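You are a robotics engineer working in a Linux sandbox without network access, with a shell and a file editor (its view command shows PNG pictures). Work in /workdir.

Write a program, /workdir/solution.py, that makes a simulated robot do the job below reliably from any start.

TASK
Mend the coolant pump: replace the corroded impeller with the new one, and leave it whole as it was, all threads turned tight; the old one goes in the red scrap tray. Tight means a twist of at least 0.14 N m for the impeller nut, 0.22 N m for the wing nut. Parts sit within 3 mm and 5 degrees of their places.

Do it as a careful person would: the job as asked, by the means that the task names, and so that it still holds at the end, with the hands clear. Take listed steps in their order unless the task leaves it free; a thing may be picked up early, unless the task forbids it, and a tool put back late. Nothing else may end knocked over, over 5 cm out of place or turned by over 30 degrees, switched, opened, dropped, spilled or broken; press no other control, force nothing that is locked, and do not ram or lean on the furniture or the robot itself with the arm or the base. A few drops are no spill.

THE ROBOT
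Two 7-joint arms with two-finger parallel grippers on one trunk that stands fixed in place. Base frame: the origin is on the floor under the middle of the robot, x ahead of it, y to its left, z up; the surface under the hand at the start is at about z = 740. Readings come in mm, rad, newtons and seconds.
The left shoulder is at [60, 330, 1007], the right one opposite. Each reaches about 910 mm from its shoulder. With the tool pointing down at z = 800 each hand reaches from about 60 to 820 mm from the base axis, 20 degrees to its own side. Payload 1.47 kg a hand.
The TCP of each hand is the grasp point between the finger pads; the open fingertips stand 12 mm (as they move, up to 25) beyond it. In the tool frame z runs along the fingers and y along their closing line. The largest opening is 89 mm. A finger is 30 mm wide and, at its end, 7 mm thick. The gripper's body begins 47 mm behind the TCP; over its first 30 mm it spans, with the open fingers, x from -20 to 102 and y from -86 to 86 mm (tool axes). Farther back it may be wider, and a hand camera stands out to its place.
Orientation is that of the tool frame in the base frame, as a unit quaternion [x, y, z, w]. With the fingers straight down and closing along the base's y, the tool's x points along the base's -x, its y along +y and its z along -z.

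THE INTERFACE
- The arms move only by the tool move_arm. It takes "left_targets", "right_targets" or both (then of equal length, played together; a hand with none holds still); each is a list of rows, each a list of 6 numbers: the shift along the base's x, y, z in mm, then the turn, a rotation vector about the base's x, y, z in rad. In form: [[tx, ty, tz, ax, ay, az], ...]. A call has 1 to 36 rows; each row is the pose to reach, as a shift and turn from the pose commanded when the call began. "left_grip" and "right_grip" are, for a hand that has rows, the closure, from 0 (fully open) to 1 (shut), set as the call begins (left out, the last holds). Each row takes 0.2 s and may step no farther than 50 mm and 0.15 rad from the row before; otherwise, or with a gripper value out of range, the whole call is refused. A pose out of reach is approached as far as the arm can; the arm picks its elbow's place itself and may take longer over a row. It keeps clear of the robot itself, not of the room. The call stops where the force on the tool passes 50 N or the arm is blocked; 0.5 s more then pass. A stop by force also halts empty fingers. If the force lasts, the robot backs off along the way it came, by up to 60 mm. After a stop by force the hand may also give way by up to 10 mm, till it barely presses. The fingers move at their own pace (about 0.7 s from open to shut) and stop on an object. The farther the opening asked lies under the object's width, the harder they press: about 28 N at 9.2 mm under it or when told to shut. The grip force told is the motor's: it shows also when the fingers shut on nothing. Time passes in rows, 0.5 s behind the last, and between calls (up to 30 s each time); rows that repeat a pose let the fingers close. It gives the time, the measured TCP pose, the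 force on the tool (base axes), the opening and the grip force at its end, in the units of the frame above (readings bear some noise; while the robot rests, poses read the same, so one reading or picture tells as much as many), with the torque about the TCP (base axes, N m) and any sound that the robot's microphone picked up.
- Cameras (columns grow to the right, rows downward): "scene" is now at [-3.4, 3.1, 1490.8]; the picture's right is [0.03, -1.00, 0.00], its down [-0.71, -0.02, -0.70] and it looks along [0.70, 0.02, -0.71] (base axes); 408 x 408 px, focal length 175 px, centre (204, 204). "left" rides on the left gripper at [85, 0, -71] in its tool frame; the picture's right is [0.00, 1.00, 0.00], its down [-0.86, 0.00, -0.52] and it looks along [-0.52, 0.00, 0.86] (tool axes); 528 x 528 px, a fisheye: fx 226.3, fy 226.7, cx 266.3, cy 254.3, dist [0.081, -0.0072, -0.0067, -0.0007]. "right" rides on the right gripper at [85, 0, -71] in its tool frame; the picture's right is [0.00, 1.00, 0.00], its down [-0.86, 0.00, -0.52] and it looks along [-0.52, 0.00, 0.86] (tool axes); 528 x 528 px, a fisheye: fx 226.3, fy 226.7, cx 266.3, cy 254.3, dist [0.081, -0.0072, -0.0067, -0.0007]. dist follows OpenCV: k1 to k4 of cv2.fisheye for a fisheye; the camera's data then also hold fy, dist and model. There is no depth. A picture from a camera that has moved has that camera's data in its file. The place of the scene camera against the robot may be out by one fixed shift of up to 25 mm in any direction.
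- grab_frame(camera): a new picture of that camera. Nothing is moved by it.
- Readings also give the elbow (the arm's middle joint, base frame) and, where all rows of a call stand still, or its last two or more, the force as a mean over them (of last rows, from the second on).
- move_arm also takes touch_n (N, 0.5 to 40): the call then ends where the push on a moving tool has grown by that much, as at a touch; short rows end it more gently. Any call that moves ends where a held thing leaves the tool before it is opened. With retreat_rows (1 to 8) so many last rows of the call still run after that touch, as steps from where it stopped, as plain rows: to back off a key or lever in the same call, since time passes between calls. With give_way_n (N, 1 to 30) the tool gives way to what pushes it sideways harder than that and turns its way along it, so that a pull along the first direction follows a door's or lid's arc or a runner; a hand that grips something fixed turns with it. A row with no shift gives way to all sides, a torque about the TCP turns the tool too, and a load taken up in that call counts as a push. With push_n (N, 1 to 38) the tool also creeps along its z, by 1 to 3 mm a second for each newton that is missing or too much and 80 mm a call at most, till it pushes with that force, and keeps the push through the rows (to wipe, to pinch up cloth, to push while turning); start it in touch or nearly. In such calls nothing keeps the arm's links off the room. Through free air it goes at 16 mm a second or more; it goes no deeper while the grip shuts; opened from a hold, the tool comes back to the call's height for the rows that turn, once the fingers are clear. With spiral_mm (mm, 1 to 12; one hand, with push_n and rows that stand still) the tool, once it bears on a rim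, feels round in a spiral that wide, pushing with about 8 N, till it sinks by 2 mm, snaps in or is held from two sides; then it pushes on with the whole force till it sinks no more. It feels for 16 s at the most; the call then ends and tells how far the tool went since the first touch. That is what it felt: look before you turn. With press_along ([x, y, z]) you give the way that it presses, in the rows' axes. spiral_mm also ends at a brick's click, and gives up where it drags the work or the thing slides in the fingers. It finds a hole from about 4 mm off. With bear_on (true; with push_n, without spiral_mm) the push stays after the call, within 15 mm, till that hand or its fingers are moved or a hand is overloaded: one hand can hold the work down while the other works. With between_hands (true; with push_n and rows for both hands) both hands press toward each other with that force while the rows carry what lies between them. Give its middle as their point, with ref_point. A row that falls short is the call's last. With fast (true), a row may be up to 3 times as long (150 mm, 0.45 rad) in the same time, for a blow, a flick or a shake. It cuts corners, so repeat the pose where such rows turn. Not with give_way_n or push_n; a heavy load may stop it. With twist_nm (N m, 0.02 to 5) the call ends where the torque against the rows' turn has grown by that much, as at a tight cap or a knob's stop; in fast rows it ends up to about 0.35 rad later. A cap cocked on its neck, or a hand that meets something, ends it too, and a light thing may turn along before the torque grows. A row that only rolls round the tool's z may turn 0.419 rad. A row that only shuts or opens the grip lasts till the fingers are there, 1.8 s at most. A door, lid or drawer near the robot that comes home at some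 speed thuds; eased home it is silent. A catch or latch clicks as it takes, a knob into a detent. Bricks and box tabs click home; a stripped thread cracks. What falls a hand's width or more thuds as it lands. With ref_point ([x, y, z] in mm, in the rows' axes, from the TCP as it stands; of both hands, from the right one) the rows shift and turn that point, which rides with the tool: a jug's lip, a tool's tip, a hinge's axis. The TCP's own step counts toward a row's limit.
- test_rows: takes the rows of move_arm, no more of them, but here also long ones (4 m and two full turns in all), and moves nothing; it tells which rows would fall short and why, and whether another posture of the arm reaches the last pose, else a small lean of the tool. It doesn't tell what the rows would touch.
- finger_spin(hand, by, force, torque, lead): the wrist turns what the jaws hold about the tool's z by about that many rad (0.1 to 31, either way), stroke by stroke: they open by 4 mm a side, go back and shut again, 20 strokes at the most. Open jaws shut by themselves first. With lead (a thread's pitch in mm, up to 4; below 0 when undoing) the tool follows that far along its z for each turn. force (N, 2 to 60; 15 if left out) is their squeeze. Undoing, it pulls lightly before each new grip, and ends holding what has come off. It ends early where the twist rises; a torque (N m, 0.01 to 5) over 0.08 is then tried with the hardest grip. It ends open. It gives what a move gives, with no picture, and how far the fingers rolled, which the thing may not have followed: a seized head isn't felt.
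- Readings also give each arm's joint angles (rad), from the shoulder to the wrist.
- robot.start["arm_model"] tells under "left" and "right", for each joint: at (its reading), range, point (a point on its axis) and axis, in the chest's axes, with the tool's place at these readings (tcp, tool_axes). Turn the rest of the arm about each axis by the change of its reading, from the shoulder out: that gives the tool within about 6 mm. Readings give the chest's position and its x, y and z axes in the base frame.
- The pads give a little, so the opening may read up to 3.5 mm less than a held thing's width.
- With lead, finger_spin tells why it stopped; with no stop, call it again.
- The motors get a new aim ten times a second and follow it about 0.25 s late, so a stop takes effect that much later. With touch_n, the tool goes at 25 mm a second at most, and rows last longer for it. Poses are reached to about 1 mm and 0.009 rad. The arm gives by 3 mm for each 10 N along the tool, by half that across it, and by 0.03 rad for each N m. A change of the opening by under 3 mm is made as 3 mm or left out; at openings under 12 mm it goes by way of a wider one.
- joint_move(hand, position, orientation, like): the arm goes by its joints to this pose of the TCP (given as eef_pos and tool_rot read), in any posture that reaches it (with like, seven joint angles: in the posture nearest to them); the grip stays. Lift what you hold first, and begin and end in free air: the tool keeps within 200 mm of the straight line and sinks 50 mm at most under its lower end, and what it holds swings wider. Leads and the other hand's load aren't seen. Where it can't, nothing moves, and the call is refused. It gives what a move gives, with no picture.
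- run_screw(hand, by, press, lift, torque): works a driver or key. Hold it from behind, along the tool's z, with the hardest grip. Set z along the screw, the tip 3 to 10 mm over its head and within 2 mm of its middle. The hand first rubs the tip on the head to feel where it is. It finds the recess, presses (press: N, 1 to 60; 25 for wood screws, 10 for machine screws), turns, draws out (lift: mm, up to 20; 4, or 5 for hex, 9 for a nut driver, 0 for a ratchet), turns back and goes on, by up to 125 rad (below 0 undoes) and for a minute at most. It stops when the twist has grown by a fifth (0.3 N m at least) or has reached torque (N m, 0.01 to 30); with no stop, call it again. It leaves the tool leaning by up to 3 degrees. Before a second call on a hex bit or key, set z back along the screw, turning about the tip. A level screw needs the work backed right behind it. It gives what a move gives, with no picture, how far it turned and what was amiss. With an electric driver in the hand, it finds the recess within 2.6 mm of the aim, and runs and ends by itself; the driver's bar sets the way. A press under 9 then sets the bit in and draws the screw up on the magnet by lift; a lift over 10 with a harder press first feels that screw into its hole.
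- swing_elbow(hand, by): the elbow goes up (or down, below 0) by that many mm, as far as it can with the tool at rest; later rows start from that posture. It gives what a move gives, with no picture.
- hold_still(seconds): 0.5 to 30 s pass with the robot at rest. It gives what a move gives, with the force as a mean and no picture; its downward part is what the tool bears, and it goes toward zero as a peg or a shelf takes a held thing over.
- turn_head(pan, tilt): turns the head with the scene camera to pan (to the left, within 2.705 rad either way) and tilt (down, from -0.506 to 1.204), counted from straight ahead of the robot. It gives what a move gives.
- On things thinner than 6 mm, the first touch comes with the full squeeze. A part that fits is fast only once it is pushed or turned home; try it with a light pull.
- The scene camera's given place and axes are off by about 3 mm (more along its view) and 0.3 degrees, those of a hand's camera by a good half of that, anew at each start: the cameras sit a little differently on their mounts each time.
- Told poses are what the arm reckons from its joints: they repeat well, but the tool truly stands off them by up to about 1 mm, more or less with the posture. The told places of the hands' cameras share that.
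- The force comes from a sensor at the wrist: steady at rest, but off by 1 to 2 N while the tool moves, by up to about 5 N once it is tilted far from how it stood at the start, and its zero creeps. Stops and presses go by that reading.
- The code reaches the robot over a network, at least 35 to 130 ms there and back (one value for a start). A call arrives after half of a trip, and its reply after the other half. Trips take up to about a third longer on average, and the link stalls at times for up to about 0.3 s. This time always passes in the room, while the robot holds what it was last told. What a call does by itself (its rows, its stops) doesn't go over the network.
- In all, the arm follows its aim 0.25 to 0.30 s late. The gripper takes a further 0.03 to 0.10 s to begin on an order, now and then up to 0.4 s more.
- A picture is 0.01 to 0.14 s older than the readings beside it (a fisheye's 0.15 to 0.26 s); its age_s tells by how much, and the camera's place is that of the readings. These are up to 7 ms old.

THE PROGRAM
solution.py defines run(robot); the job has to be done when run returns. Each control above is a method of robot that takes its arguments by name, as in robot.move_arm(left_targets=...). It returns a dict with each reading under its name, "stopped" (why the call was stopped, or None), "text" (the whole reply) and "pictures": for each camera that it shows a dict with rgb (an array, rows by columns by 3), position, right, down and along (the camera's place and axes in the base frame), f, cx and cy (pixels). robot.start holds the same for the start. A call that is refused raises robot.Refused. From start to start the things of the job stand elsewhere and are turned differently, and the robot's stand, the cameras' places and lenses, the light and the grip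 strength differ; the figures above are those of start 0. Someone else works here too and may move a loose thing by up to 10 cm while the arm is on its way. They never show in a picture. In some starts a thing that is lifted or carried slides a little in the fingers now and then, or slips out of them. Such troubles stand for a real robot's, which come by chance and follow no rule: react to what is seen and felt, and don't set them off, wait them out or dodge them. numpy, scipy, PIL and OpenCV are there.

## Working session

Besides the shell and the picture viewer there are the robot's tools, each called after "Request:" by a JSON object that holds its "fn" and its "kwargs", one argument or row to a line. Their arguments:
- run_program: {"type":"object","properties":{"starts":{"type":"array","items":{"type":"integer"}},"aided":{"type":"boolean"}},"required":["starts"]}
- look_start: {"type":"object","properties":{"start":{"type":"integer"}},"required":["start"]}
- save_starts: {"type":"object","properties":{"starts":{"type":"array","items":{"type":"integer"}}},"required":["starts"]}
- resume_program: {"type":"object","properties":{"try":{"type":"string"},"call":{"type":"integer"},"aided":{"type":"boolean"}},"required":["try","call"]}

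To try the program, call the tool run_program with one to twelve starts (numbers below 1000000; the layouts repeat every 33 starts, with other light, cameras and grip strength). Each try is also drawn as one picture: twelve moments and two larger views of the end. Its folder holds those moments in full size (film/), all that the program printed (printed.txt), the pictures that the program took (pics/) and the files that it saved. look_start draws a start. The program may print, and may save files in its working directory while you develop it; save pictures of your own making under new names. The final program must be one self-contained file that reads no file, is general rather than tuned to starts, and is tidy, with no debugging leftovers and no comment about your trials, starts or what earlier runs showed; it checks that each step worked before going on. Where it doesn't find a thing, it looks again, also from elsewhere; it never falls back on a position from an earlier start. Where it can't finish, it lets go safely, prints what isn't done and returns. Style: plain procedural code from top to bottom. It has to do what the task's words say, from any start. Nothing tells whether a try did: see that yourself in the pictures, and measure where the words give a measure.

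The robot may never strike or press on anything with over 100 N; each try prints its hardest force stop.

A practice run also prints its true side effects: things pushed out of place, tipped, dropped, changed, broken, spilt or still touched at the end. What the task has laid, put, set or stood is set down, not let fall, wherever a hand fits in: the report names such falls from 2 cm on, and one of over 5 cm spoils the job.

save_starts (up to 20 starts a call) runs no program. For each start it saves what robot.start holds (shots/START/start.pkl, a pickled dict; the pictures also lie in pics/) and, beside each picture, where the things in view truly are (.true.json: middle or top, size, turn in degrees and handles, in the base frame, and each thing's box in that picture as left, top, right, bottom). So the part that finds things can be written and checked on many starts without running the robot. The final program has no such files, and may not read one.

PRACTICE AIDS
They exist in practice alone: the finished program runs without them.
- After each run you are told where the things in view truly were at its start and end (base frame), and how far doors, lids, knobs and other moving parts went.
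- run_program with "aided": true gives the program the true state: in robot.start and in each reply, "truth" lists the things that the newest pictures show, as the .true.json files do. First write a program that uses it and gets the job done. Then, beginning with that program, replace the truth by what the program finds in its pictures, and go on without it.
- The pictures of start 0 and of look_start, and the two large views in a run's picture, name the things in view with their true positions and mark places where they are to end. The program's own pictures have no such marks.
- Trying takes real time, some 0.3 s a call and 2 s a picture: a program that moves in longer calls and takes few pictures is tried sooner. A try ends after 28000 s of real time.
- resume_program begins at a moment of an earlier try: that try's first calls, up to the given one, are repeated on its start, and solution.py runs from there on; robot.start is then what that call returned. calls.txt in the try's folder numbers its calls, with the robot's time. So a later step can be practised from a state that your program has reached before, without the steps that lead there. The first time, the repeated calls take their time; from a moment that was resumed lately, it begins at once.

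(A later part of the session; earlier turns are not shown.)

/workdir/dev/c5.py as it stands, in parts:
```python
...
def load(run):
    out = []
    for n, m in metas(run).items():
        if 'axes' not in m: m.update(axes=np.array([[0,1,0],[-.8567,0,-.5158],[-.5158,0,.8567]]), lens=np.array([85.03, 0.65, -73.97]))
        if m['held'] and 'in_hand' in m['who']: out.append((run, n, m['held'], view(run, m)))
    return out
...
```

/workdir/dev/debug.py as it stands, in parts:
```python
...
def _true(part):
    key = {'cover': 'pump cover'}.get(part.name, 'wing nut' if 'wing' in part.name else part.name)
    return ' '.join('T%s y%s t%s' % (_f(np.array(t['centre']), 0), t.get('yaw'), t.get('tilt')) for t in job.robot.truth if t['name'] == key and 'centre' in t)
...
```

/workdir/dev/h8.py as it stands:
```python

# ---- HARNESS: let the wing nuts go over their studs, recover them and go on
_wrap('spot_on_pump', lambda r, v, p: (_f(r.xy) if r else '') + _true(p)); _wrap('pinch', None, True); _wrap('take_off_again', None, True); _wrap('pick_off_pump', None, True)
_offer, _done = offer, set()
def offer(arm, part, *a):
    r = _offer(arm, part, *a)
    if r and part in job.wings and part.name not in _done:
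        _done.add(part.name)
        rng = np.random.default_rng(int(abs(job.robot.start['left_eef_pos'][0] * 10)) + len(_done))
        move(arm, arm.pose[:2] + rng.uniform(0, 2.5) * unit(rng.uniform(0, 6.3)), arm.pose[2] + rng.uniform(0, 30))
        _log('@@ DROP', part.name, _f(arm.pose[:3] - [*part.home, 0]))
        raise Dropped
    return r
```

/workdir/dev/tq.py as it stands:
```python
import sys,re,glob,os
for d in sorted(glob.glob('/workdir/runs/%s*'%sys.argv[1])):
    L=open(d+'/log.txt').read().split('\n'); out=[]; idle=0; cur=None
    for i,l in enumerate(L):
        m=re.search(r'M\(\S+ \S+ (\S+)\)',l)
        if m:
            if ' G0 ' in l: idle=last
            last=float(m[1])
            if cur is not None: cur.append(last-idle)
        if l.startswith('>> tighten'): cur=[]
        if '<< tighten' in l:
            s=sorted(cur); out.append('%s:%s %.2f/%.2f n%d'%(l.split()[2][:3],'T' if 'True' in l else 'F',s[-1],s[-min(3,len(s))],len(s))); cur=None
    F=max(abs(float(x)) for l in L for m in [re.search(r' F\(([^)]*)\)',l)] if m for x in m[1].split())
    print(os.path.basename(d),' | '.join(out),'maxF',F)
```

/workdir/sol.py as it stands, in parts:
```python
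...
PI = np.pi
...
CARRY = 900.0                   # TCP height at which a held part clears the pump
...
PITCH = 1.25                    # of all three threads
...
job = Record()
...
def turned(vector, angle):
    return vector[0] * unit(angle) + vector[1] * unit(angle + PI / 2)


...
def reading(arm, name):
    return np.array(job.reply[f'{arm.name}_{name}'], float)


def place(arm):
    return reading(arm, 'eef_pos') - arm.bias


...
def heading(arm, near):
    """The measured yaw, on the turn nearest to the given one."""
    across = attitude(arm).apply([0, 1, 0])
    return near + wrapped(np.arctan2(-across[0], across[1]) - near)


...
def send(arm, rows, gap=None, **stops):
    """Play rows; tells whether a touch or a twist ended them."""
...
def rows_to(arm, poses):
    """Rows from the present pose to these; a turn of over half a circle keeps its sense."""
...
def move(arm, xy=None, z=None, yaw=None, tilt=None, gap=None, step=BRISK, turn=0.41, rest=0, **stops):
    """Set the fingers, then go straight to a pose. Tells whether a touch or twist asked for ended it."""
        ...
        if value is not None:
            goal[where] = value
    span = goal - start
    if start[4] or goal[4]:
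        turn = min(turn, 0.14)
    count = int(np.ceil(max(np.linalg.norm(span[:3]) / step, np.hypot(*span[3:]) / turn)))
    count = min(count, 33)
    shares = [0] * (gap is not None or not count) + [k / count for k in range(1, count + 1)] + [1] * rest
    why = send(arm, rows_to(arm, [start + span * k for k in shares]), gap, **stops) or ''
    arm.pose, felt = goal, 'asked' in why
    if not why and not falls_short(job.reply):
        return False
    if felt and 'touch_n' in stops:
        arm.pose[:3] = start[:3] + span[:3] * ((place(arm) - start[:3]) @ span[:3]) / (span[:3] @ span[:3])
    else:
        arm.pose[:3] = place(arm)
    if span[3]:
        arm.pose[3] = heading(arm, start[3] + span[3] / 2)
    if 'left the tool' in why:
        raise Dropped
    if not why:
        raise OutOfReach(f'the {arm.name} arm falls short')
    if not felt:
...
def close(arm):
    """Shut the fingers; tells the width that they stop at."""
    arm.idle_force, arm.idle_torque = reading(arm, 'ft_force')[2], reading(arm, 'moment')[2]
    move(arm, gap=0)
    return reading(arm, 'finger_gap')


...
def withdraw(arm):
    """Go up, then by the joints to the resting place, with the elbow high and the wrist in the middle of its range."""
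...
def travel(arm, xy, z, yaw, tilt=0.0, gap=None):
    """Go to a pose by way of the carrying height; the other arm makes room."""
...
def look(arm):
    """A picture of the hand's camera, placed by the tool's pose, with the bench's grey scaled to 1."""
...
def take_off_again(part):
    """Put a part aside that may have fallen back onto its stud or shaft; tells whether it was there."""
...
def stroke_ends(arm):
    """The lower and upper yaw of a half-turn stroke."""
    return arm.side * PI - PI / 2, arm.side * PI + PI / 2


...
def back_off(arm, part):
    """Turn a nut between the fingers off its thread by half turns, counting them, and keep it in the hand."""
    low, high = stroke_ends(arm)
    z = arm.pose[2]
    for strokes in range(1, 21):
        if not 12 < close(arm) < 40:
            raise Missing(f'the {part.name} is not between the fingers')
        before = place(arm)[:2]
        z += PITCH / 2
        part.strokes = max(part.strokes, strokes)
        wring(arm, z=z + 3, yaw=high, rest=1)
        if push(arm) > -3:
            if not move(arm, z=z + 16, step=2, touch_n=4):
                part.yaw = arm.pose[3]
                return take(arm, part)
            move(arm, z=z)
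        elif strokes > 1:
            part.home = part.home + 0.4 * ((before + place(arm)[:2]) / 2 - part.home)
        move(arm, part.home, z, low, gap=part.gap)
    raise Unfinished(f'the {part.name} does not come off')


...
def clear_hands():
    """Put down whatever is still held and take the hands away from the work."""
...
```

```bash
cd /workdir && for s in 431 432 435 437; do echo "== $s"; grep -E "@@|>> recover|<< spot_on_pump|<< take_off_again|left the tool" runs/050_start$s/log.txt | sed -E 's/ F\(.*STOP/ STOP/' | cut -c1-125; done
```

```text
== 431
@@ DROP second wing nut (1.0 0.5 871.5)
>> recover (right second_wing_nut)
  << spot_on_pump(second_wing_nut) = None T(405 -240 750) y-95.0 t0 T(585 -160 843) y79.0 t0 cpu2.8
  << take_off_again(second_wing_nut) = True 
@@ DROP first wing nut (-1.4 -1.2 886.5)
>> recover (right first_wing_nut)
  << spot_on_pump(first_wing_nut) = None T(585 -40 843) y78.0 t0 T(585 -160 836) y-80.0 t0 cpu3.2
#521 t848 r n9 p(584.7 -38.9 858.0) y-2.16 l0.000 STOP:stopped in row 7 (right hand): the held thing left the tool; 
>> recover (right first_wing_nut)
  << spot_on_pump(first_wing_nut) = None T(434 4 748) y140.0 t90 T(585 -160 836) y-80.0 t0 cpu3.0
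  << take_off_again(first_wing_nut) = False 
  << take_off_again(first_wing_nut) = True  cpu13.6
== 432
#124 t238 l n9 p(454.3 219.4 898.5) y-1.57 l0.003 STOP:stopped in row 9 (left hand): the held thing left the tool;  heard: th
>> recover (left second_wing_nut)
@@ DROP second wing nut (-0.1 2.0 891.9)
>> recover (left second_wing_nut)
  << spot_on_pump(second_wing_nut) = None T(435 121 750) y-98.0 t0 T(635 -60 843) y-87.0 t0 cpu2.9
  << take_off_again(second_wing_nut) = True 
@@ DROP first wing nut (1.3 1.2 874.2)
>> recover (left first_wing_nut)
  << spot_on_pump(first_wing_nut) = None T(635 60 843) y79.0 t0 T(635 -60 836) y123.0 t0 cpu3.3
  << take_off_again(first_wing_nut) = True 
#622 t969 l n6 p(528.0 90.5 899.7) y-1.57 l0.002 STOP:stopped in row 3 (left hand): the held thing left the tool;  heard: thu
>> recover (left first_wing_nut)
== 435
#421 t693 r n7 p(576.3 -109.5 899.4) y-1.58 l0.004 STOP:stopped in row 6 (right hand): the held thing left the tool; heard: t
>> recover (right second_wing_nut)
  << spot_on_pump(second_wing_nut) = None T(455 -190 750) y-97.0 t0 T(523 -108 750) y79.0 t0 cpu2.9
@@ DROP second wing nut (2.2 0.7 885.8)
>> recover (right second_wing_nut)
  << spot_on_pump(second_wing_nut) = None T(455 -190 750) y-97.0 t0 T(490 -144 748) y-36.0 t90 cpu2.7
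  << take_off_again(second_wing_nut) = False 
@@ DROP first wing nut (-1.9 0.1 877.2)
>> recover (right first_wing_nut)
  << spot_on_pump(first_wing_nut) = None T(635 10 843) y79.0 t0 T(635 -110 836) y-70.0 t0 cpu3.2
  << take_off_again(first_wing_nut) = True 
== 437
#77 t144 r n13 to3 p(405.6 -190.1 784.4) y-1.52 l0.003 STOP:stopped in row 2 (right hand): the held thing left the tool; 
>> recover (right first_wing_nut)
#391 t668 r n6 p(550.9 -148.6 899.9) y-1.58 l0.008 STOP:stopped in row 5 (right hand): the held thing left the tool; heard: t
>> recover (right second_wing_nut)
  << spot_on_pump(second_wing_nut) = None T(404 -189 750) y-94.0 t0 T(521 -151 747) y-91.0 t121 cpu2.8
@@ DROP second wing nut (0.1 0.5 877.3)
>> recover (right second_wing_nut)
  << spot_on_pump(second_wing_nut) = None T(404 -189 750) y-94.0 t0 T(585 -110 843) y94.0 t0 cpu3.2
  << take_off_again(second_wing_nut) = True 
#766 t1098 r n6 p(535.3 -170.4 899.7) y-1.57 l0.004 STOP:stopped in row 4 (right hand): the held thing left the tool; heard: 
>> recover (right second_wing_nut)
  << spot_on_pump(second_wing_nut) = None T(404 -189 750) y-94.0 t0 T(497 -214 750) y-72.0 t0 cpu3.2
@@ DROP first wing nut (-0.2 -1.1 880.5)
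>> recover (right first_wing_nut)
  << spot_on_pump(first_wing_nut) = None T(585 10 843) y84.0 t0 T(585 -110 836) y107.0 t0 cpu2.8
  << take_off_again(first_wing_nut) = True 
```

```bash
cd /workdir && grep -A8 -m1 ">> back_off" runs/050_start436/log.txt | cut -c1-140; grep -n "^#717" runs/050_start436/log.txt | cut -c100-400; python3 - <<'E'
import pickle
M=pickle.load(open('runs/050_start440/meta.pkl','rb'))
seen=[]
for m in M:
    if m['n']>525:
        w=[(t['centre'],t.get('tilt')) for t in (m['truth'] or []) if t['name']=='wing nut' and abs(t['centre'][1]+10)>3]
        if w: seen.append((m['n'],[round(x) for x in m['pos']],w))
print(len([m for m in M if m['n']>525]), seen[:6], len(seen))
E
awk '/==== STEP 11/{f=1} f' runs/050_start440/log.txt | grep -E "<< spot\(|views [2-4]" | cut -c1-100 | grep -v "= False" | head -20
```

```text
>> back_off (left first_wing_nut)
#52 t69 l n1 G0 p(684.9 10.4 853.2) y1.57 l0.000 F(-1.9 1.0 0.4) M(-0.08 0.02 0.00) g16.0 j7-1.0  
#53 t72 l n9 p(684.9 11.2 853.6) y-1.57 l0.008 F(-2.9 4.4 -4.2) M(-0.02 -0.05 -0.02) g15.6 j72.0  
#54 t75 l n9 G50 p(685.5 10.4 853.5) y1.57 l0.004 F(0.1 0.8 0.2) M(-0.11 0.02 0.00) g50.0 j7-1.0  
#55 t77 l n1 G0 p(684.7 10.5 853.5) y1.57 l0.002 F(-2.4 1.4 0.9) M(-0.07 0.07 -0.01) g15.6 j7-1.0  
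#56 t79 l n9 p(684.8 11.6 854.2) y-1.57 l0.010 F(-0.1 3.5 -3.7) M(-0.09 -0.02 -0.03) g15.6 j72.0  
#57 t83 l n9 G50 p(685.4 10.4 853.6) y1.57 l0.006 F(0.1 0.8 0.5) M(-0.10 0.01 0.00) g50.0 j7-1.0  
#58 t84 l n1 G0 p(684.7 10.1 854.1) y1.57 l0.004 F(-2.0 1.1 0.6) M(-0.07 0.01 -0.02) g15.6 j7-1.0  
#59 t87 l n9 p(684.9 11.8 854.7) y-1.57 l0.006 F(-2.0 4.3 -2.3) M(0.08 -0.05 -0.04) g15.6 j72.0  
.1 STOP:stopped in row 5 (left hand): the force on the tool passed i 
55 [(554, [588, -66, 900], [([804.0, 46.0, 750.0], 0)]), (558, [588, -67, 900], [([804.0, 46.0, 750.0], 0)]), (563, [587, -66, 900], [([804.0, 46.0, 750.0], 0)]), (576, [526, 73, 900], [([804.0, 46.0, 750.0], 0)]), (580, [526, 73, 900], [([804.0, 46.0, 750.0], 0)]), (598, [610, -52, 900], [([804.0, 46.0, 750.0], 0)])] 29
  << spot(first_wing_nut) = True (587.4 -66.3) T(585 -10 836) y-71.0 t0
  << repose(first_wing_nut) = rec views 4 score 0.09 at (590.2 -71.2) lean 121 yaw 3.14 T(804 46 750
  << spot(first_wing_nut) = True (526.0 72.7) T(585 -10 836) y-71.0 t0
  << repose(first_wing_nut) = rec views 4 score 0.26 at (526.0 81.8) lean 0 yaw 0.00 T(585 -10 836) 
  << spot(first_wing_nut) = True (609.8 -52.2) T(585 -10 836) y-71.0 t0 cpu1.1
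  << repose(first_wing_nut) = rec views 4 score 0.05 at (596.5 -57.1) lean 121 yaw 3.14 T(804 46 750
  << spot(first_wing_nut) = True (524.0 50.5) T(804 46 750) y55.0 t0 T(585 -10 836) y-71.0 t0
  << repose(first_wing_nut) = rec views 4 score 0.21 at (524.7 61.0) lean 0 yaw 0.00 T(585 -10 836) 
```

```bash
cd /workdir && cat > dev/e13.py <<'E'

RESUME = ('/workdir/runs/050_start436', 11, 709)
def TEST():
    part = job.wings[0]; arm = part.arm; job.active = arm
    arm.pose = np.r_[place(arm), heading(arm, PI), 0.0]
    part.xy, part.foot = part.home.copy(), part.seat
    def stroke(tag):
        low, high = stroke_ends(arm)
        travel(arm, part.home, CARRY - 8, low, gap=part.gap)
        print(tag, 'elbow', reading(arm, 'elbow'), 'joints', reading(arm, 'joint angles').round(2))
        for yaw in np.linspace(low, high, 9)[1:]:
            move(arm, yaw=yaw)
            print('   ', place(arm).round(1), reading(arm, 'elbow'), reading(arm, 'joint angles').round(2))
    stroke('as it was')
    withdraw(arm)
    stroke('from rest')
    withdraw(arm)
    print('take_off_again', take_off_again(part))
    clear_hands()
E
cat sol.py dev/debug.py dev/e13.py > solution.py && python3 -m py_compile solution.py && sed -n '700,712p' runs/050_start436/calls.txt | tr '\n' ';'; grep -c "" runs/050_start436/calls.txt; grep -n -E "^#70[0-9] " runs/050_start436/log.txt | cut -c1-60
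```

```text
700 1135.1 s move_arm;701 1136.7 s move_arm;702 1138.8 s move_arm;703 1139.7 s move_arm;704 1139.8 s test_rows;705 1142.5 s move_arm;706 1144.8 s move_arm;707 1145.8 s move_arm;708 1146.9 s move_arm;709 1147.1 s grab_frame;710 1150.4 s test_rows;711 1152.5 s move_arm;712 1154.5 s move_arm;724
1033:#700 t1135 l n7 to4 p(684.3 11.0 867.8) y-1.57 l0.006 F
1035:#701 t1137 l n1 p(683.3 11.8 891.9) y-1.57 l0.004 F(-0.
1038:#702 t1139 l n1 G50 p(683.5 11.9 892.7) y-1.57 l0.004 F
1039:#703 t1140 l n1 p(683.4 11.7 900.2) y-1.57 l0.004 F(-0.
1041:#704 test_rows ok
1042:#705 t1142 l n4 G89 p(600.9 -48.1 899.9) y-1.57 l0.004 
1043:#706 t1145 l n4 p(600.5 -49.0 900.1) y-3.13 l0.002 F(-0
1044:#707 t1146 l n2 p(600.5 -49.0 900.1) y-3.13 l0.002 F(-0
1045:#708 t1147 l n2 p(598.8 -49.2 900.0) y3.14 l0.004 F(-0.
1046:#709 pic left
```

Request:
{"fn": "resume_program", "kwargs": {
  "try": "050_start436",
  "call": 709,
  "aided": true
}}

```text
start 436: the program ran to its end; ended at 1219 s after 50 calls; force stops 0; side effects: none; picture: runs/051_start436/film.png
truly, at the start (base frame, mm): new impeller middle [696.0, -188.0, 753.0], turned -115.0 degrees; pump cover middle [685.0, -50.0, 837.0], turned -90.0 degrees; wing nut middle [685.0, 10.0, 836.0], turned -90.0 degrees; wing nut middle [685.0, -110.0, 836.0], turned -90.0 degrees; red scrap tray top [724.0, 101.0, 744.0], turned 53.0 degrees
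truly, at the end (base frame, mm): new impeller middle [685.0, -50.0, 818.0], turned -142.0 degrees; pump cover middle [686.0, -50.0, 837.0], turned -90.0 degrees; impeller nut middle [685.0, -50.0, 837.0], turned 164.0 degrees; wing nut middle [506.0, 87.0, 750.0], turned -97.0 degrees; wing nut middle [685.0, -110.0, 836.0], turned 97.0 degrees; corroded impeller middle [717.0, 106.0, 757.0], turned -52.0 degrees; red scrap tray top [724.0, 101.0, 744.0], turned 53.0 degrees
as it was elbow [ 299.2  194.  1121. ] joints [ 0.56  1.   -0.23  0.75  0.2   1.4  -1.16]
    [685.1   9.7 891.8] [ 296.9  191.  1122. ] [ 0.58  1.   -0.28  0.76  0.24  1.4  -0.78]
    [685.4  10.  891.2] [ 295.   188.  1121.2] [ 0.6   1.01 -0.33  0.76  0.28  1.4  -0.4 ]
    [685.5  10.2 891.2] [ 297.2  186.1 1116. ] [ 0.61  1.03 -0.37  0.73  0.32  1.42 -0.02]
    [685.2   9.7 891.4] [ 295.9  184.  1115.1] [ 0.63  1.03 -0.42  0.73  0.35  1.43  0.36]
    [685.3  10.3 892.1] [ 295.1  182.1 1113.9] [ 0.65  1.04 -0.46  0.72  0.39  1.44  0.74]
    [685.5  10.  892.1] [ 295.   180.  1112.1] [ 0.66  1.05 -0.5   0.71  0.43  1.44  1.12]
    [685.5  10.3 891.8] [ 293.   179.  1112.9] [ 0.67  1.05 -0.54  0.73  0.47  1.44  1.5 ]
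    [685.3  10.  891.6] [ 292.   174.1 1107.9] [ 0.7   1.08 -0.65  0.71  0.57  1.47  1.87]
from rest elbow [ 294.9  180.9 1113. ] joints [ 0.66  1.05 -0.5   0.72  0.44  1.44 -1.24]
    [685.9   9.6 892.4] [ 294.   179.1 1111.9] [ 0.67  1.05 -0.54  0.72  0.46  1.44 -0.85]
    [685.5  10.6 892.5] [ 293.1  177.  1111.9] [ 0.68  1.06 -0.57  0.72  0.49  1.45 -0.47]
    [685.   10.5 892.1] [ 292.1  175.1 1110. ] [ 0.7   1.07 -0.61  0.72  0.52  1.46 -0.08]
    [685.2  10.2 892.3] [ 291.9  172.  1105.9] [ 0.72  1.09 -0.71  0.7   0.62  1.48  0.29]
    [685.    9.5 892.4] [ 291.   169.9 1105.9] [ 0.73  1.1  -0.74  0.71  0.65  1.49  0.67]
    [685.4  10.2 892.2] [ 290.1  169.  1105.1] [ 0.74  1.1  -0.77  0.71  0.67  1.49  1.06]
    [685.4  10.3 892.8] [ 290.1  167.9 1105.1] [ 0.75  1.11 -0.8   0.71  0.69  1.5   1.44]
    [685.1   9.7 891.9] [ 289.1  167.1 1103. ] [ 0.76  1.12 -0.82  0.71  0.72  1.5   1.83]
take_off_again True
```

```bash
cd /workdir && cat > dev/e14.py <<'E'

RESUME = ('/workdir/runs/050_start436', 11, 715)
def TEST():
    part = job.wings[0]; arm = part.arm; job.active = arm
    low, high = stroke_ends(arm)
    arm.pose = np.r_[part.home, 853.0, low, 0.0]
    def show(tag): print(tag, place(arm).round(1), reading(arm, 'elbow'), reading(arm, 'joint angles').round(2), reading(arm, 'ft_force'), job.reply['clock'], job.reply['stopped'])
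    show('start')
    for k, yaw in enumerate(np.linspace(low, high, 9)[1:]):
        move(arm, z=853 + 3.6 * (k + 1) / 8, yaw=yaw); show('open row')
    move(arm, z=853, yaw=low); show('back')
    for _ in range(3):
        move(arm, z=856.6, yaw=low + 5 * PI / 8); show('five rows')
        move(arm, z=853, yaw=low); show('back')
    clear_hands()
E
cat sol.py dev/debug.py dev/e14.py > solution.py && python3 -m py_compile solution.py && echo ok
```

```text
ok
```

Request:
{"fn": "resume_program", "kwargs": {
  "try": "050_start436",
  "call": 715,
  "aided": true
}}

```text
start 436: the program ran to its end; ended at 1185 s after 18 calls; force stops 0; side effects: none; picture: runs/052_start436/film.png
truly, at the start (base frame, mm): new impeller middle [696.0, -188.0, 753.0], turned -115.0 degrees; pump cover middle [685.0, -50.0, 837.0], turned -90.0 degrees; wing nut middle [685.0, 10.0, 836.0], turned -90.0 degrees; wing nut middle [685.0, -110.0, 836.0], turned -90.0 degrees; red scrap tray top [724.0, 101.0, 744.0], turned 53.0 degrees
truly, at the end (base frame, mm): new impeller middle [685.0, -50.0, 818.0], turned -142.0 degrees; pump cover middle [686.0, -50.0, 837.0], turned -90.0 degrees; impeller nut middle [685.0, -50.0, 837.0], turned 164.0 degrees; wing nut middle [685.0, 10.0, 843.0], turned 78.0 degrees; wing nut middle [685.0, -110.0, 836.0], turned 97.0 degrees; corroded impeller middle [717.0, 106.0, 757.0], turned -52.0 degrees; red scrap tray top [724.0, 101.0, 744.0], turned 53.0 degrees
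start [685.2  10.3 852.2] [ 297.9  191.  1121. ] [ 0.57  1.   -0.22  0.86  0.2   1.29 -1.17] [-0.8  0.4 -0.1] 1159.7 None
open row [685.5  11.  853.1] [ 294.9  188.  1120.9] [ 0.6   1.01 -0.28  0.87  0.25  1.29 -0.8 ] [-1.1  0.5  0.1] 1160.6 None
open row [685.    9.9 853.5] [ 295.2  184.  1118.1] [ 0.62  1.02 -0.32  0.85  0.29  1.31 -0.42] [-0.9  0.2 -0.1] 1161.6 None
open row [685.3  10.  853.9] [ 292.9  181.1 1116.9] [ 0.64  1.02 -0.38  0.85  0.33  1.31 -0.04] [-0.9  0.4 -0.4] 1162.5 None
open row [686.   10.9 854.3] [ 290.1  175.  1114.1] [ 0.68  1.04 -0.48  0.85  0.42  1.32  0.32] [-1.   0.7 -0.1] 1163.3 None
open row [685.2  10.2 854.5] [ 290.1  172.1 1112.1] [ 0.7   1.06 -0.52  0.83  0.46  1.34  0.7 ] [-1.4  0.1 -0.2] 1164.2 None
open row [685.9  10.4 855.6] [ 289.1  169.9 1110.1] [ 0.71  1.07 -0.57  0.82  0.5   1.35  1.09] [-1.   0.5 -0.2] 1165.1 None
open row [685.6  10.6 855.3] [ 288.2  168.1 1108. ] [ 0.72  1.08 -0.61  0.82  0.54  1.36  1.47] [-0.9  0.6 -0.3] 1166.0 None
open row [685.9  10.4 856.6] [ 288.1  166.  1105.9] [ 0.74  1.09 -0.65  0.81  0.57  1.38  1.85] [-0.7  1.   0. ] 1166.9 None
back [685.4  10.  852.8] [ 297.2  190.  1120.2] [ 0.58  1.01 -0.24  0.86  0.21  1.29 -1.18] [-0.9  0.6  0.1] 1169.3 None
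five rows [685.1  10.2 856. ] [ 289.9  173.9 1114.2] [ 0.69  1.04 -0.49  0.84  0.43  1.33  0.72] [-1.5 -0.1  0.1] 1171.0 None
back [685.5  10.7 852.6] [ 299.   193.1 1119.9] [ 0.56  1.01 -0.2   0.86  0.17  1.29 -1.17] [-0.8  0.2 -0.2] 1172.7 None
five rows [684.9   9.7 856.6] [ 290.   173.9 1113.9] [ 0.69  1.05 -0.5   0.84  0.43  1.34  0.72] [-0.9  0.4 -0.1] 1174.3 None
back [686.   10.6 853. ] [ 299.   191.8 1118.1] [ 0.56  1.01 -0.21  0.84  0.18  1.3  -1.17] [-1.1  0.4  0.1] 1176.1 None
five rows [685.4   9.9 855.9] [ 290.   172.1 1111.1] [ 0.7   1.06 -0.53  0.82  0.47  1.35  0.7 ] [-1.   0.4 -0.4] 1178.0 None
back [685.4  10.9 851.9] [ 297.2  189.  1119. ] [ 0.58  1.01 -0.25  0.85  0.22  1.3  -1.18] [-0.6  0.7 -0.4] 1179.8 None
```

```bash
cd /workdir && cat > dev/e15.py <<'E'

RESUME = ('/workdir/runs/050_start436', 11, 715)
def TEST():
    part = job.wings[0]; arm = part.arm; job.active = arm
    low, high = stroke_ends(arm)
    arm.pose = np.r_[part.home, 853.0, low, 0.0]
    def show(tag):
        r = job.reply; look(arm)
        print(tag, place(arm).round(1), 'yaw %.2f' % heading(arm, PI), reading(arm, 'ft_force'), reading(arm, 'moment'), reading(arm, 'finger_gap'), r['stopped'], _true(part))
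    show('start')
    close(arm); show('closed')
    if MODE == 'rows':
        for k, yaw in enumerate(np.linspace(low, high, 9)[1:]):
            try: move(arm, z=853 + 3.6 * (k + 1) / 8, yaw=yaw)
            except (Jolted, Dropped) as e: show('trouble'); break
            show('row')
    else:
        print(move(arm, z=853 + 16, step=2, touch_n=4)); show('lifted')
MODE = 'rows'
E
cat sol.py dev/debug.py dev/e15.py > solution.py && python3 -m py_compile solution.py && echo ok; grep -B4 -A1 "^#521" runs/050_start431/log.txt | cut -c1-150
```

```text
ok
#518 t842 r n2 p(585.1 -39.6 891.5) y1.57 l0.003 F(0.3 0.2 -0.3) M(-0.03 0.05 0.01) g50.0 j72.0  
#519 t844 r n8 to4 p(584.9 -39.3 851.2) y1.57 l0.003 F(0.2 0.5 -0.2) M(-0.09 0.03 0.01) g49.6 j72.0  
>> back_off (right first_wing_nut)
#520 t846 r n1 G0 p(585.0 -40.4 852.4) y1.57 l0.003 F(0.1 0.5 -0.1) M(-0.10 0.01 0.00) g15.6 j72.0  
#521 t848 r n9 p(584.7 -38.9 858.0) y-2.16 l0.000 F(0.4 -0.1 0.4) M(-0.03 0.04 0.00) g0.0 j7-0.4 STOP:stopped in row 7 (right hand): the held thing le
>> recover (right first_wing_nut)
```

Request:
{"fn": "resume_program", "kwargs": {
  "try": "050_start436",
  "call": 715,
  "aided": true
}}

```text
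start 436: the program ran to its end; ended at 1166 s after 11 calls; force stops 1, the hardest at 68 N; side effects: cp wing is still touched; picture: runs/053_start436/film.png
truly, at the start (base frame, mm): new impeller middle [696.0, -188.0, 753.0], turned -115.0 degrees; pump cover middle [685.0, -50.0, 837.0], turned -90.0 degrees; wing nut middle [685.0, 10.0, 836.0], turned -90.0 degrees; wing nut middle [685.0, -110.0, 836.0], turned -90.0 degrees; red scrap tray top [724.0, 101.0, 744.0], turned 53.0 degrees
truly, at the end (base frame, mm): pump cover middle [686.0, -50.0, 837.0], turned -90.0 degrees; impeller nut middle [685.0, -50.0, 837.0], turned 164.0 degrees; wing nut middle [685.0, 10.0, 843.0], turned 69.0 degrees; wing nut middle [685.0, -110.0, 836.0], turned 97.0 degrees; corroded impeller middle [717.0, 106.0, 757.0], turned -52.0 degrees; red scrap tray top [724.0, 101.0, 744.0], turned 53.0 degrees; scrap tray middle [724.0, 101.0, 752.0], turned 53.0 degrees; leaflet middle [1032.0, -101.0, 873.0], turned -81.0 degrees
start [685.2  10.3 852.2] yaw 1.57 [-0.8  0.4 -0.1] [-0.06 -0.12 -0.01] 50.0 None T(685 10 843) y78.0 t0 T(685 -110 836) y97.0 t0
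closed [684.8  10.5 852.1] yaw 1.57 [-2.7  0.9  0.1] [-0.07 -0.08  0.  ] 15.6 None T(685 10 843) y78.0 t0 T(685 -110 836) y97.0 t0
row [684.6  11.9 852. ] yaw 1.94 [-4.6  3.2 -0.1] [-0.1  -0.03 -0.97] 21.2 None T(685 10 843) y79.0 t0 T(685 -110 836) y97.0 t0
row [680.7  15.1 852.1] yaw 2.33 [-20.4  13.    3.3] [-0.19  0.   -1.02] 29.6 None T(685 10 843) y79.0 t0 T(685 -110 836) y97.0 t0
row [674.   15.6 851.9] yaw 2.72 [-42.2  21.    8.3] [-0.29  0.04 -1.15] 32.5 None T(685 10 843) y79.0 t0 T(685 -110 836) y97.0 t0
trouble [668.7  15.3 852.1] yaw 2.83 [-18.    5.4   4.3] [ 0.05 -0.07 -0.01] 14.5 stopped in row 1 (left hand): the force on the tool passed its limit at 68 N (the readings are from after the stop); the commanded pose is now the measured one T(685 10 843) y69.0 t0 T(685 -110 836) y97.0 t0
```

```bash
cd /workdir && python3 - <<'E'
s=open('dev/e15.py').read()
s=s.replace("""        print(move(arm, z=853 + 16, step=2, touch_n=4)); show('lifted')
MODE = 'rows'""","""        move(arm, z=856.6, rest=1); show('pulled')
        for k, yaw in enumerate(np.linspace(low, high, 9)[1:4]):
            try: move(arm, yaw=yaw)
            except (Jolted, Dropped) as e: show('trouble'); break
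            show('row')
        print(move(arm, z=853 + 16, step=2, touch_n=4)); show('lifted')
MODE = 'pull'""")
open('dev/e15.py','w').write(s)
E
cat sol.py dev/debug.py dev/e15.py > solution.py && python3 -m py_compile solution.py && echo ok; for s in 432 435 437; do grep -A12 ">> take_off_again" runs/050_start$s/log.txt | grep -A3 ">> back_off" | cut -c1-120; done
```

```text
ok
>> back_off (left second_wing_nut)
#423 t693 l n1 G0 p(634.7 -60.1 852.5) y1.57 l0.002 F(-1.5 0.3 0.3) M(0.03 0.09 0.00) g16.1 j7-0.7  
#424 t696 l n9 p(635.0 -60.0 856.4) y-1.57 l0.003 F(0.1 0.2 -0.5) M(-0.03 0.01 0.00) g15.5 j72.2  
#425 t698 l n7 to4 p(634.7 -59.8 869.1) y-1.57 l0.003 F(0.1 -0.2 0.0) M(0.02 0.01 0.00) g15.5 j72.2  
--
>> back_off (left first_wing_nut)
#578 t921 l n1 G0 p(634.5 59.5 852.2) y1.57 l0.004 F(-1.5 0.2 -0.1) M(0.02 0.11 -0.01) g15.5 j7-1.1  
#579 t924 l n9 p(635.0 60.1 856.0) y-1.57 l0.002 F(0.4 -0.6 -0.3) M(0.08 0.06 -0.01) g15.5 j71.8  
#580 t926 l n7 to4 p(635.3 59.9 868.9) y-1.57 l0.002 F(0.5 0.2 -0.1) M(-0.04 0.07 -0.02) g15.5 j71.8  
>> back_off (right second_wing_nut)
#478 t755 r n1 G0 p(634.8 -110.0 853.1) y1.57 l0.003 F(-1.0 0.5 -0.1) M(-0.16 -0.04 0.00) g7.5 j71.8  
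#479 t756 r n1 G50 p(634.7 -110.0 853.2) y1.57 l0.003 F(0.1 0.5 -0.2) M(-0.05 0.03 0.01) g49.6 j71.8  
#480 t757 r n2 p(635.4 -109.9 899.9) y1.57 l0.006 F(0.1 0.0 -0.8) M(0.03 0.04 0.01) g49.6 j71.8  
--
>> back_off (right first_wing_nut)
#699 t1063 r n1 G0 p(635.1 10.2 852.5) y1.57 l0.000 F(0.5 0.6 -0.5) M(-0.05 0.01 0.00) g15.7 j72.1  
#700 t1065 r n9 p(634.5 10.5 855.7) y-1.57 l0.003 F(-0.4 0.6 -1.0) M(-0.05 -0.04 0.01) g24.9 j7-0.9  
#701 t1067 r n7 to4 p(634.7 10.5 869.8) y-1.57 l0.002 F(-0.1 0.4 -0.8) M(-0.04 0.00 0.00) g24.9 j7-0.9  
>> back_off (right second_wing_nut)
#721 t1047 r n1 G0 p(585.1 -109.8 854.2) y1.57 l0.004 F(-0.2 -0.6 0.5) M(0.08 0.04 0.01) g16.0 j71.8  
#722 t1049 r n9 p(585.6 -109.2 857.4) y-1.57 l0.000 F(0.2 -0.1 0.5) M(0.00 0.00 0.02) g15.6 j7-1.2  
#723 t1051 r n7 to4 p(585.3 -109.4 870.5) y-1.57 l0.000 F(0.0 -0.4 0.3) M(0.05 -0.02 0.02) g15.6 j7-1.2  
--
>> back_off (right first_wing_nut)
#891 t1282 r n1 G0 p(584.9 10.1 853.2) y1.57 l0.003 F(1.2 -0.3 0.4) M(0.10 -0.06 -0.01) g15.6 j72.1  
#892 t1285 r n9 p(585.0 10.0 857.2) y-1.57 l0.002 F(-0.2 -0.8 0.0) M(0.11 -0.03 0.02) g15.1 j7-0.8  
#893 t1287 r n7 to4 p(584.8 9.9 870.3) y-1.57 l0.002 F(-0.1 -1.1 0.1) M(0.15 -0.02 0.02) g15.1 j7-0.8  
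```

Request:
{"fn": "resume_program", "kwargs": {
  "try": "050_start436",
  "call": 715,
  "aided": true
}}

```text
start 436: the program ran to its end; ended at 1169 s after 13 calls; force stops 0; side effects: cp wing is still touched; picture: runs/054_start436/film.png
truly, at the start (base frame, mm): new impeller middle [696.0, -188.0, 753.0], turned -115.0 degrees; pump cover middle [685.0, -50.0, 837.0], turned -90.0 degrees; wing nut middle [685.0, 10.0, 836.0], turned -90.0 degrees; wing nut middle [685.0, -110.0, 836.0], turned -90.0 degrees; red scrap tray top [724.0, 101.0, 744.0], turned 53.0 degrees
truly, at the end (base frame, mm): pump cover middle [686.0, -50.0, 837.0], turned -90.0 degrees; impeller nut middle [685.0, -50.0, 837.0], turned 164.0 degrees; wing nut middle [686.0, 10.0, 860.0], turned 145.0 degrees; wing nut middle [685.0, -110.0, 836.0], turned 97.0 degrees; corroded impeller middle [717.0, 106.0, 757.0], turned -52.0 degrees; red scrap tray top [724.0, 101.0, 744.0], turned 53.0 degrees; scrap tray middle [724.0, 101.0, 752.0], turned 53.0 degrees; leaflet middle [1032.0, -101.0, 873.0], turned -81.0 degrees
start [685.2  10.3 852.2] yaw 1.57 [-0.8  0.4 -0.1] [-0.06 -0.12 -0.01] 50.0 None T(685 10 843) y78.0 t0 T(685 -110 836) y97.0 t0
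closed [684.8  10.5 852.1] yaw 1.57 [-2.9  0.9  0.1] [-0.07 -0.11 -0.01] 15.6 None T(685 10 843) y78.0 t0 T(685 -110 836) y97.0 t0
pulled [684.9  10.8 855.5] yaw 1.57 [-1.   0.6 -0.9] [-0.08 -0.13 -0.01] 15.6 None T(685 10 848) y78.0 t0 T(685 -110 836) y97.0 t0
row [685.4   9.9 856.4] yaw 1.97 [-0.9  0.6 -0.3] [-0.09 -0.13 -0.01] 15.6 None T(686 10 848) y100.0 t0 T(685 -110 836) y97.0 t0
row [685.6  10.3 856.4] yaw 2.36 [-1.1  0.  -0.6] [ 0.01 -0.16  0.  ] 15.6 None T(686 11 848) y123.0 t0 T(685 -110 836) y97.0 t0
row [685.1   9.4 856.5] yaw 2.75 [-0.8  0.5  0.4] [-0.08 -0.12 -0.01] 15.6 None T(686 11 847) y145.0 t0 T(685 -110 836) y97.0 t0
False
lifted [685.2  10.2 868.3] yaw 2.75 [-1.   0.5 -0.2] [-0.07 -0.15 -0.01] 15.6 None T(686 10 860) y145.0 t0 T(685 -110 836) y97.0 t0
```

```bash
cd /workdir && python3 - <<'E'
s=open('sol.py').read()
def rep(a,b):
    global s
    assert s.count(a)==1,(a,s.count(a))
    s=s.replace(a,b)
rep('''    """Turn a nut between the fingers off its thread by half turns, counting them, and keep it in the hand."""
''','''    """Turn a nut between the fingers off its thread by half turns, counting them, and keep it in the hand.

    One that has been off before may sit on the very start of its thread, so it is pulled before it is turned.
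    """
''')
rep("""        z += PITCH / 2
        part.strokes""","""        z += PITCH / 2
        if strokes <= part.strokes:
            move(arm, z=z + 3, rest=1)
        part.strokes""")
rep("""    why = send(arm, rows_to(arm, [start + span * k for k in shares]), gap, **stops) or ''
""","""    try:
        why = send(arm, rows_to(arm, [start + span * k for k in shares]), gap, **stops) or ''
    except job.robot.Refused:
        if turn < 0.15:
            raise
        return move(arm, xy, z, yaw, tilt, gap, step, 0.14, rest, **stops)        # only a pure roll may turn so fast
""")
open('sol.py','w').write(s)
E
awk 'length>120' sol.py | wc -l; cp sol.py dev/sol_v11.py; cat sol.py dev/debug.py dev/h8.py > solution.py && python3 -m py_compile solution.py && echo ok
```

```text
0
ok
```

Request:
{"fn": "run_program", "kwargs": {
  "starts": [436,431,432,435,415,438],
  "aided": true
}}

```text
start 436: the program ran to its end; ended at 1161 s after 689 calls; force stops 0; side effects: none; picture: runs/055_start436/film.png
truly, at the start (base frame, mm): new impeller middle [696.0, -188.0, 753.0], turned -115.0 degrees; pump cover middle [685.0, -50.0, 837.0], turned -90.0 degrees; wing nut middle [685.0, 10.0, 836.0], turned -90.0 degrees; wing nut middle [685.0, -110.0, 836.0], turned -90.0 degrees; red scrap tray top [724.0, 101.0, 744.0], turned 53.0 degrees
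truly, at the end (base frame, mm): pump cover middle [685.0, -50.0, 837.0], turned -90.0 degrees; impeller nut middle [685.0, -50.0, 837.0], turned 165.0 degrees; wing nut middle [685.0, 10.0, 836.0], turned -76.0 degrees; wing nut middle [685.0, -110.0, 836.0], turned -72.0 degrees; corroded impeller middle [717.0, 106.0, 757.0], turned -40.0 degrees; red scrap tray top [724.0, 101.0, 744.0], turned 53.0 degrees
The second wing nut slipped out of the fingers.
The first wing nut slipped out of the fingers.
The pump is mended and the corroded impeller lies in the scrap tray.

start 431: the program ran to its end; ended at 1066 s after 683 calls; force stops 0; side effects: none; picture: runs/055_start431/film.png
truly, at the start (base frame, mm): new impeller middle [632.0, -209.0, 753.0], turned -175.0 degrees; pump cover middle [585.0, -100.0, 837.0], turned -90.0 degrees; wing nut middle [585.0, -40.0, 836.0], turned -90.0 degrees; wing nut middle [585.0, -160.0, 836.0], turned -90.0 degrees; red scrap tray top [565.0, 54.0, 744.0], turned -50.0 degrees; scrap tray middle [565.0, 54.0, 752.0], turned -50.0 degrees
truly, at the end (base frame, mm): new impeller middle [585.0, -100.0, 818.0], turned -32.0 degrees; pump cover middle [585.0, -99.0, 837.0], turned -90.0 degrees; impeller nut middle [585.0, -100.0, 837.0], turned 163.0 degrees; wing nut middle [585.0, -40.0, 836.0], turned -78.0 degrees; wing nut middle [585.0, -160.0, 836.0], turned -68.0 degrees; corroded impeller middle [568.0, 57.0, 757.0], turned 38.0 degrees; red scrap tray top [565.0, 54.0, 744.0], turned -50.0 degrees
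The new impeller slipped out of the fingers.
The new impeller slipped out of the fingers.
The second wing nut slipped out of the fingers.
The first wing nut slipped out of the fingers.
The pump is mended and the corroded impeller lies in the scrap tray.

start 432: the program ran to its end; ended at 1046 s after 653 calls; force stops 0; side effects: none; picture: runs/055_start432/film.png
truly, at the start (base frame, mm): new impeller middle [652.0, -196.0, 753.0], turned -87.0 degrees; pump cover middle [635.0, 0.0, 837.0], turned -90.0 degrees; wing nut middle [635.0, 60.0, 836.0], turned -90.0 degrees; wing nut middle [635.0, -60.0, 836.0], turned -90.0 degrees; red scrap tray top [603.0, 155.0, 744.0], turned 70.0 degrees; scrap tray middle [603.0, 155.0, 752.0], turned 70.0 degrees
truly, at the end (base frame, mm): pump cover middle [635.0, 1.0, 837.0], turned -90.0 degrees; impeller nut middle [635.0, 0.0, 837.0], turned 174.0 degrees; wing nut middle [635.0, 60.0, 836.0], turned -74.0 degrees; wing nut middle [635.0, -60.0, 836.0], turned -67.0 degrees; corroded impeller middle [603.0, 159.0, 757.0], turned 44.0 degrees; red scrap tray top [603.0, 155.0, 744.0], turned 70.0 degrees
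The second wing nut slipped out of the fingers.
The first wing nut slipped out of the fingers.
The pump is mended and the corroded impeller lies in the scrap tray.

start 435: the program ran to its end; ended at 870 s after 591 calls; force stops 0; side effects: none; picture: runs/055_start435/film.png
truly, at the start (base frame, mm): new impeller middle [728.0, -168.0, 753.0], turned 4.0 degrees; pump cover middle [635.0, -50.0, 837.0], turned -90.0 degrees; wing nut middle [635.0, 10.0, 836.0], turned -90.0 degrees; wing nut middle [635.0, -110.0, 836.0], turned -90.0 degrees; red scrap tray top [720.0, 180.0, 744.0], turned -90.0 degrees
truly, at the end (base frame, mm): pump cover middle [635.0, -50.0, 837.0], turned -90.0 degrees; wing nut middle [456.0, -190.0, 750.0], turned -98.0 degrees; wing nut middle [470.0, -173.0, 748.0], turned -46.0 degrees; corroded impeller middle [724.0, 185.0, 757.0], turned -131.0 degrees; red scrap tray top [720.0, 180.0, 744.0], turned -90.0 degrees
The second wing nut slipped out of the fingers.
Stopped: the second wing nut is nowhere to be seen.
Not done: tighten one wing nut; tighten the other wing nut; check the work.

start 415: the program ran to its end; ended at 1354 s after 879 calls; force stops 0; side effects: none; picture: runs/055_start415/film.png
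truly, at the start (base frame, mm): new impeller middle [515.0, 45.0, 753.0], turned 8.0 degrees; pump cover middle [685.0, 50.0, 837.0], turned -90.0 degrees; wing nut middle [685.0, 110.0, 836.0], turned -90.0 degrees; wing nut middle [685.0, -10.0, 836.0], turned -90.0 degrees; red scrap tray top [770.0, 280.0, 744.0], turned -90.0 degrees
truly, at the end (base frame, mm): pump cover middle [685.0, 50.0, 837.0], turned -90.0 degrees; impeller nut middle [685.0, 50.0, 837.0], turned -92.0 degrees; wing nut middle [685.0, 110.0, 836.0], turned -59.0 degrees; wing nut middle [685.0, -10.0, 836.0], turned -72.0 degrees; corroded impeller middle [775.0, 281.0, 757.0], turned -49.0 degrees; red scrap tray top [770.0, 280.0, 744.0], turned -90.0 degrees
The second wing nut slipped out of the fingers.
The impeller nut slipped out of the fingers.
The cover slipped out of the fingers.
The first wing nut slipped out of the fingers.
The second wing nut slipped out of the fingers.
The pump is mended and the corroded impeller lies in the scrap tray.

start 438: the program ran to its end; ended at 1055 s after 652 calls; force stops 0; side effects: none; picture: runs/055_start438/film.png
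truly, at the start (base frame, mm): new impeller middle [508.0, 96.0, 753.0], turned -113.0 degrees; pump cover middle [585.0, 0.0, 837.0], turned -90.0 degrees; wing nut middle [585.0, 60.0, 836.0], turned -90.0 degrees; wing nut middle [585.0, -60.0, 836.0], turned -90.0 degrees; red scrap tray top [722.0, -81.0, 744.0], turned -91.0 degrees
truly, at the end (base frame, mm): pump cover middle [586.0, 0.0, 837.0], turned -90.0 degrees; impeller nut middle [585.0, 0.0, 837.0], turned 173.0 degrees; wing nut middle [585.0, 60.0, 836.0], turned -73.0 degrees; wing nut middle [585.0, -60.0, 836.0], turned -69.0 degrees; corroded impeller middle [716.0, -88.0, 757.0], turned 174.0 degrees; red scrap tray top [722.0, -81.0, 744.0], turned -91.0 degrees
The second wing nut slipped out of the fingers.
The first wing nut slipped out of the fingers.
The pump is mended and the corroded impeller lies in the scrap tray.
```

```bash
cd /workdir && python3 dev/tq.py 055; grep -h "<< take_off_again" runs/055_*/log.txt | awk '{print $4}' | sort | uniq -c; grep -c REFUSED runs/055_*/log.txt; cp sol.py solution.py && python3 -m py_compile solution.py && cmp solution.py dev/sol_v11.py && echo installed && grep -nE "truth|open\(|pickle|import os|HARNESS" solution.py; diff dev/sol_v8.py solution.py
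```

```text
055_start415 imp:T 0.22/0.17 n10 | fir:T 0.39/0.29 n6 | sec:T 0.39/0.23 n9 maxF 9.1
055_start431 imp:T 0.22/0.18 n10 | sec:T 0.38/0.24 n8 | fir:T 0.50/0.30 n11 maxF 11.4
055_start432 imp:T 0.23/0.17 n10 | sec:T 0.37/0.21 n8 | fir:T 0.40/0.24 n9 maxF 13.9
055_start435 imp:T 0.24/0.18 n10 maxF 12.9
055_start436 imp:T 0.18/0.17 n10 | sec:T 0.47/0.31 n9 | fir:T 0.40/0.26 n10 maxF 12.5
055_start438 imp:T 0.22/0.16 n12 | sec:T 0.39/0.27 n8 | fir:T 0.37/0.18 n9 maxF 8.1
      2 False
      9 True
runs/055_start415/log.txt:0
runs/055_start431/log.txt:0
runs/055_start432/log.txt:0
runs/055_start435/log.txt:0
runs/055_start436/log.txt:0
runs/055_start438/log.txt:0
installed
22a23
> BRISK, SLOW = 40.0, 10.0        # length of a row in free air
210c211
< def move(arm, xy=None, z=None, yaw=None, tilt=None, gap=None, step=40.0, turn=0.41, rest=0, **stops):
---
> def move(arm, xy=None, z=None, yaw=None, tilt=None, gap=None, step=BRISK, turn=0.41, rest=0, **stops):
222c223,228
<     why = send(arm, rows_to(arm, [start + span * k for k in shares]), gap, **stops) or ''
---
>     try:
>         why = send(arm, rows_to(arm, [start + span * k for k in shares]), gap, **stops) or ''
>     except job.robot.Refused:
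>         if turn < 0.15:
>             raise
>         return move(arm, xy, z, yaw, tilt, gap, step, 0.14, rest, **stops)        # only a pure roll may turn so fast
338a345
>     pace = arm.held.pace if arm.held else BRISK
343c350,351
<                 move(arm, corner[:2], *corner[2:], gap=None if corner is corners[0] else gap)
---
>                 move(arm, corner[:2], *corner[2:], gap=None if corner is corners[0] else gap,
>                      step=BRISK if corner is corners[0] else pace)
792c800
<     arm.held, part.xy = part, None
---
>     arm.held, part.xy, part.pace = part, None, BRISK
870a879
>     nut.pace = SLOW        # on its side it would roll far if it fell at speed
958a968
>     over_stud = part in job.wings and distance(part.xy, part.home) < 12
962a973,974
>     if over_stud and part.foot > TABLE:
>         take_off_again(part)
1179c1191,1194
<     """Turn a nut between the fingers off its thread by half turns, counting them, and keep it in the hand."""
---
>     """Turn a nut between the fingers off its thread by half turns, counting them, and keep it in the hand.
> 
>     One that has been off before may sit on the very start of its thread, so it is pulled before it is turned.
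>     """
1186a1202,1203
>         if strokes <= part.strokes:
>             move(arm, z=z + 3, rest=1)
```

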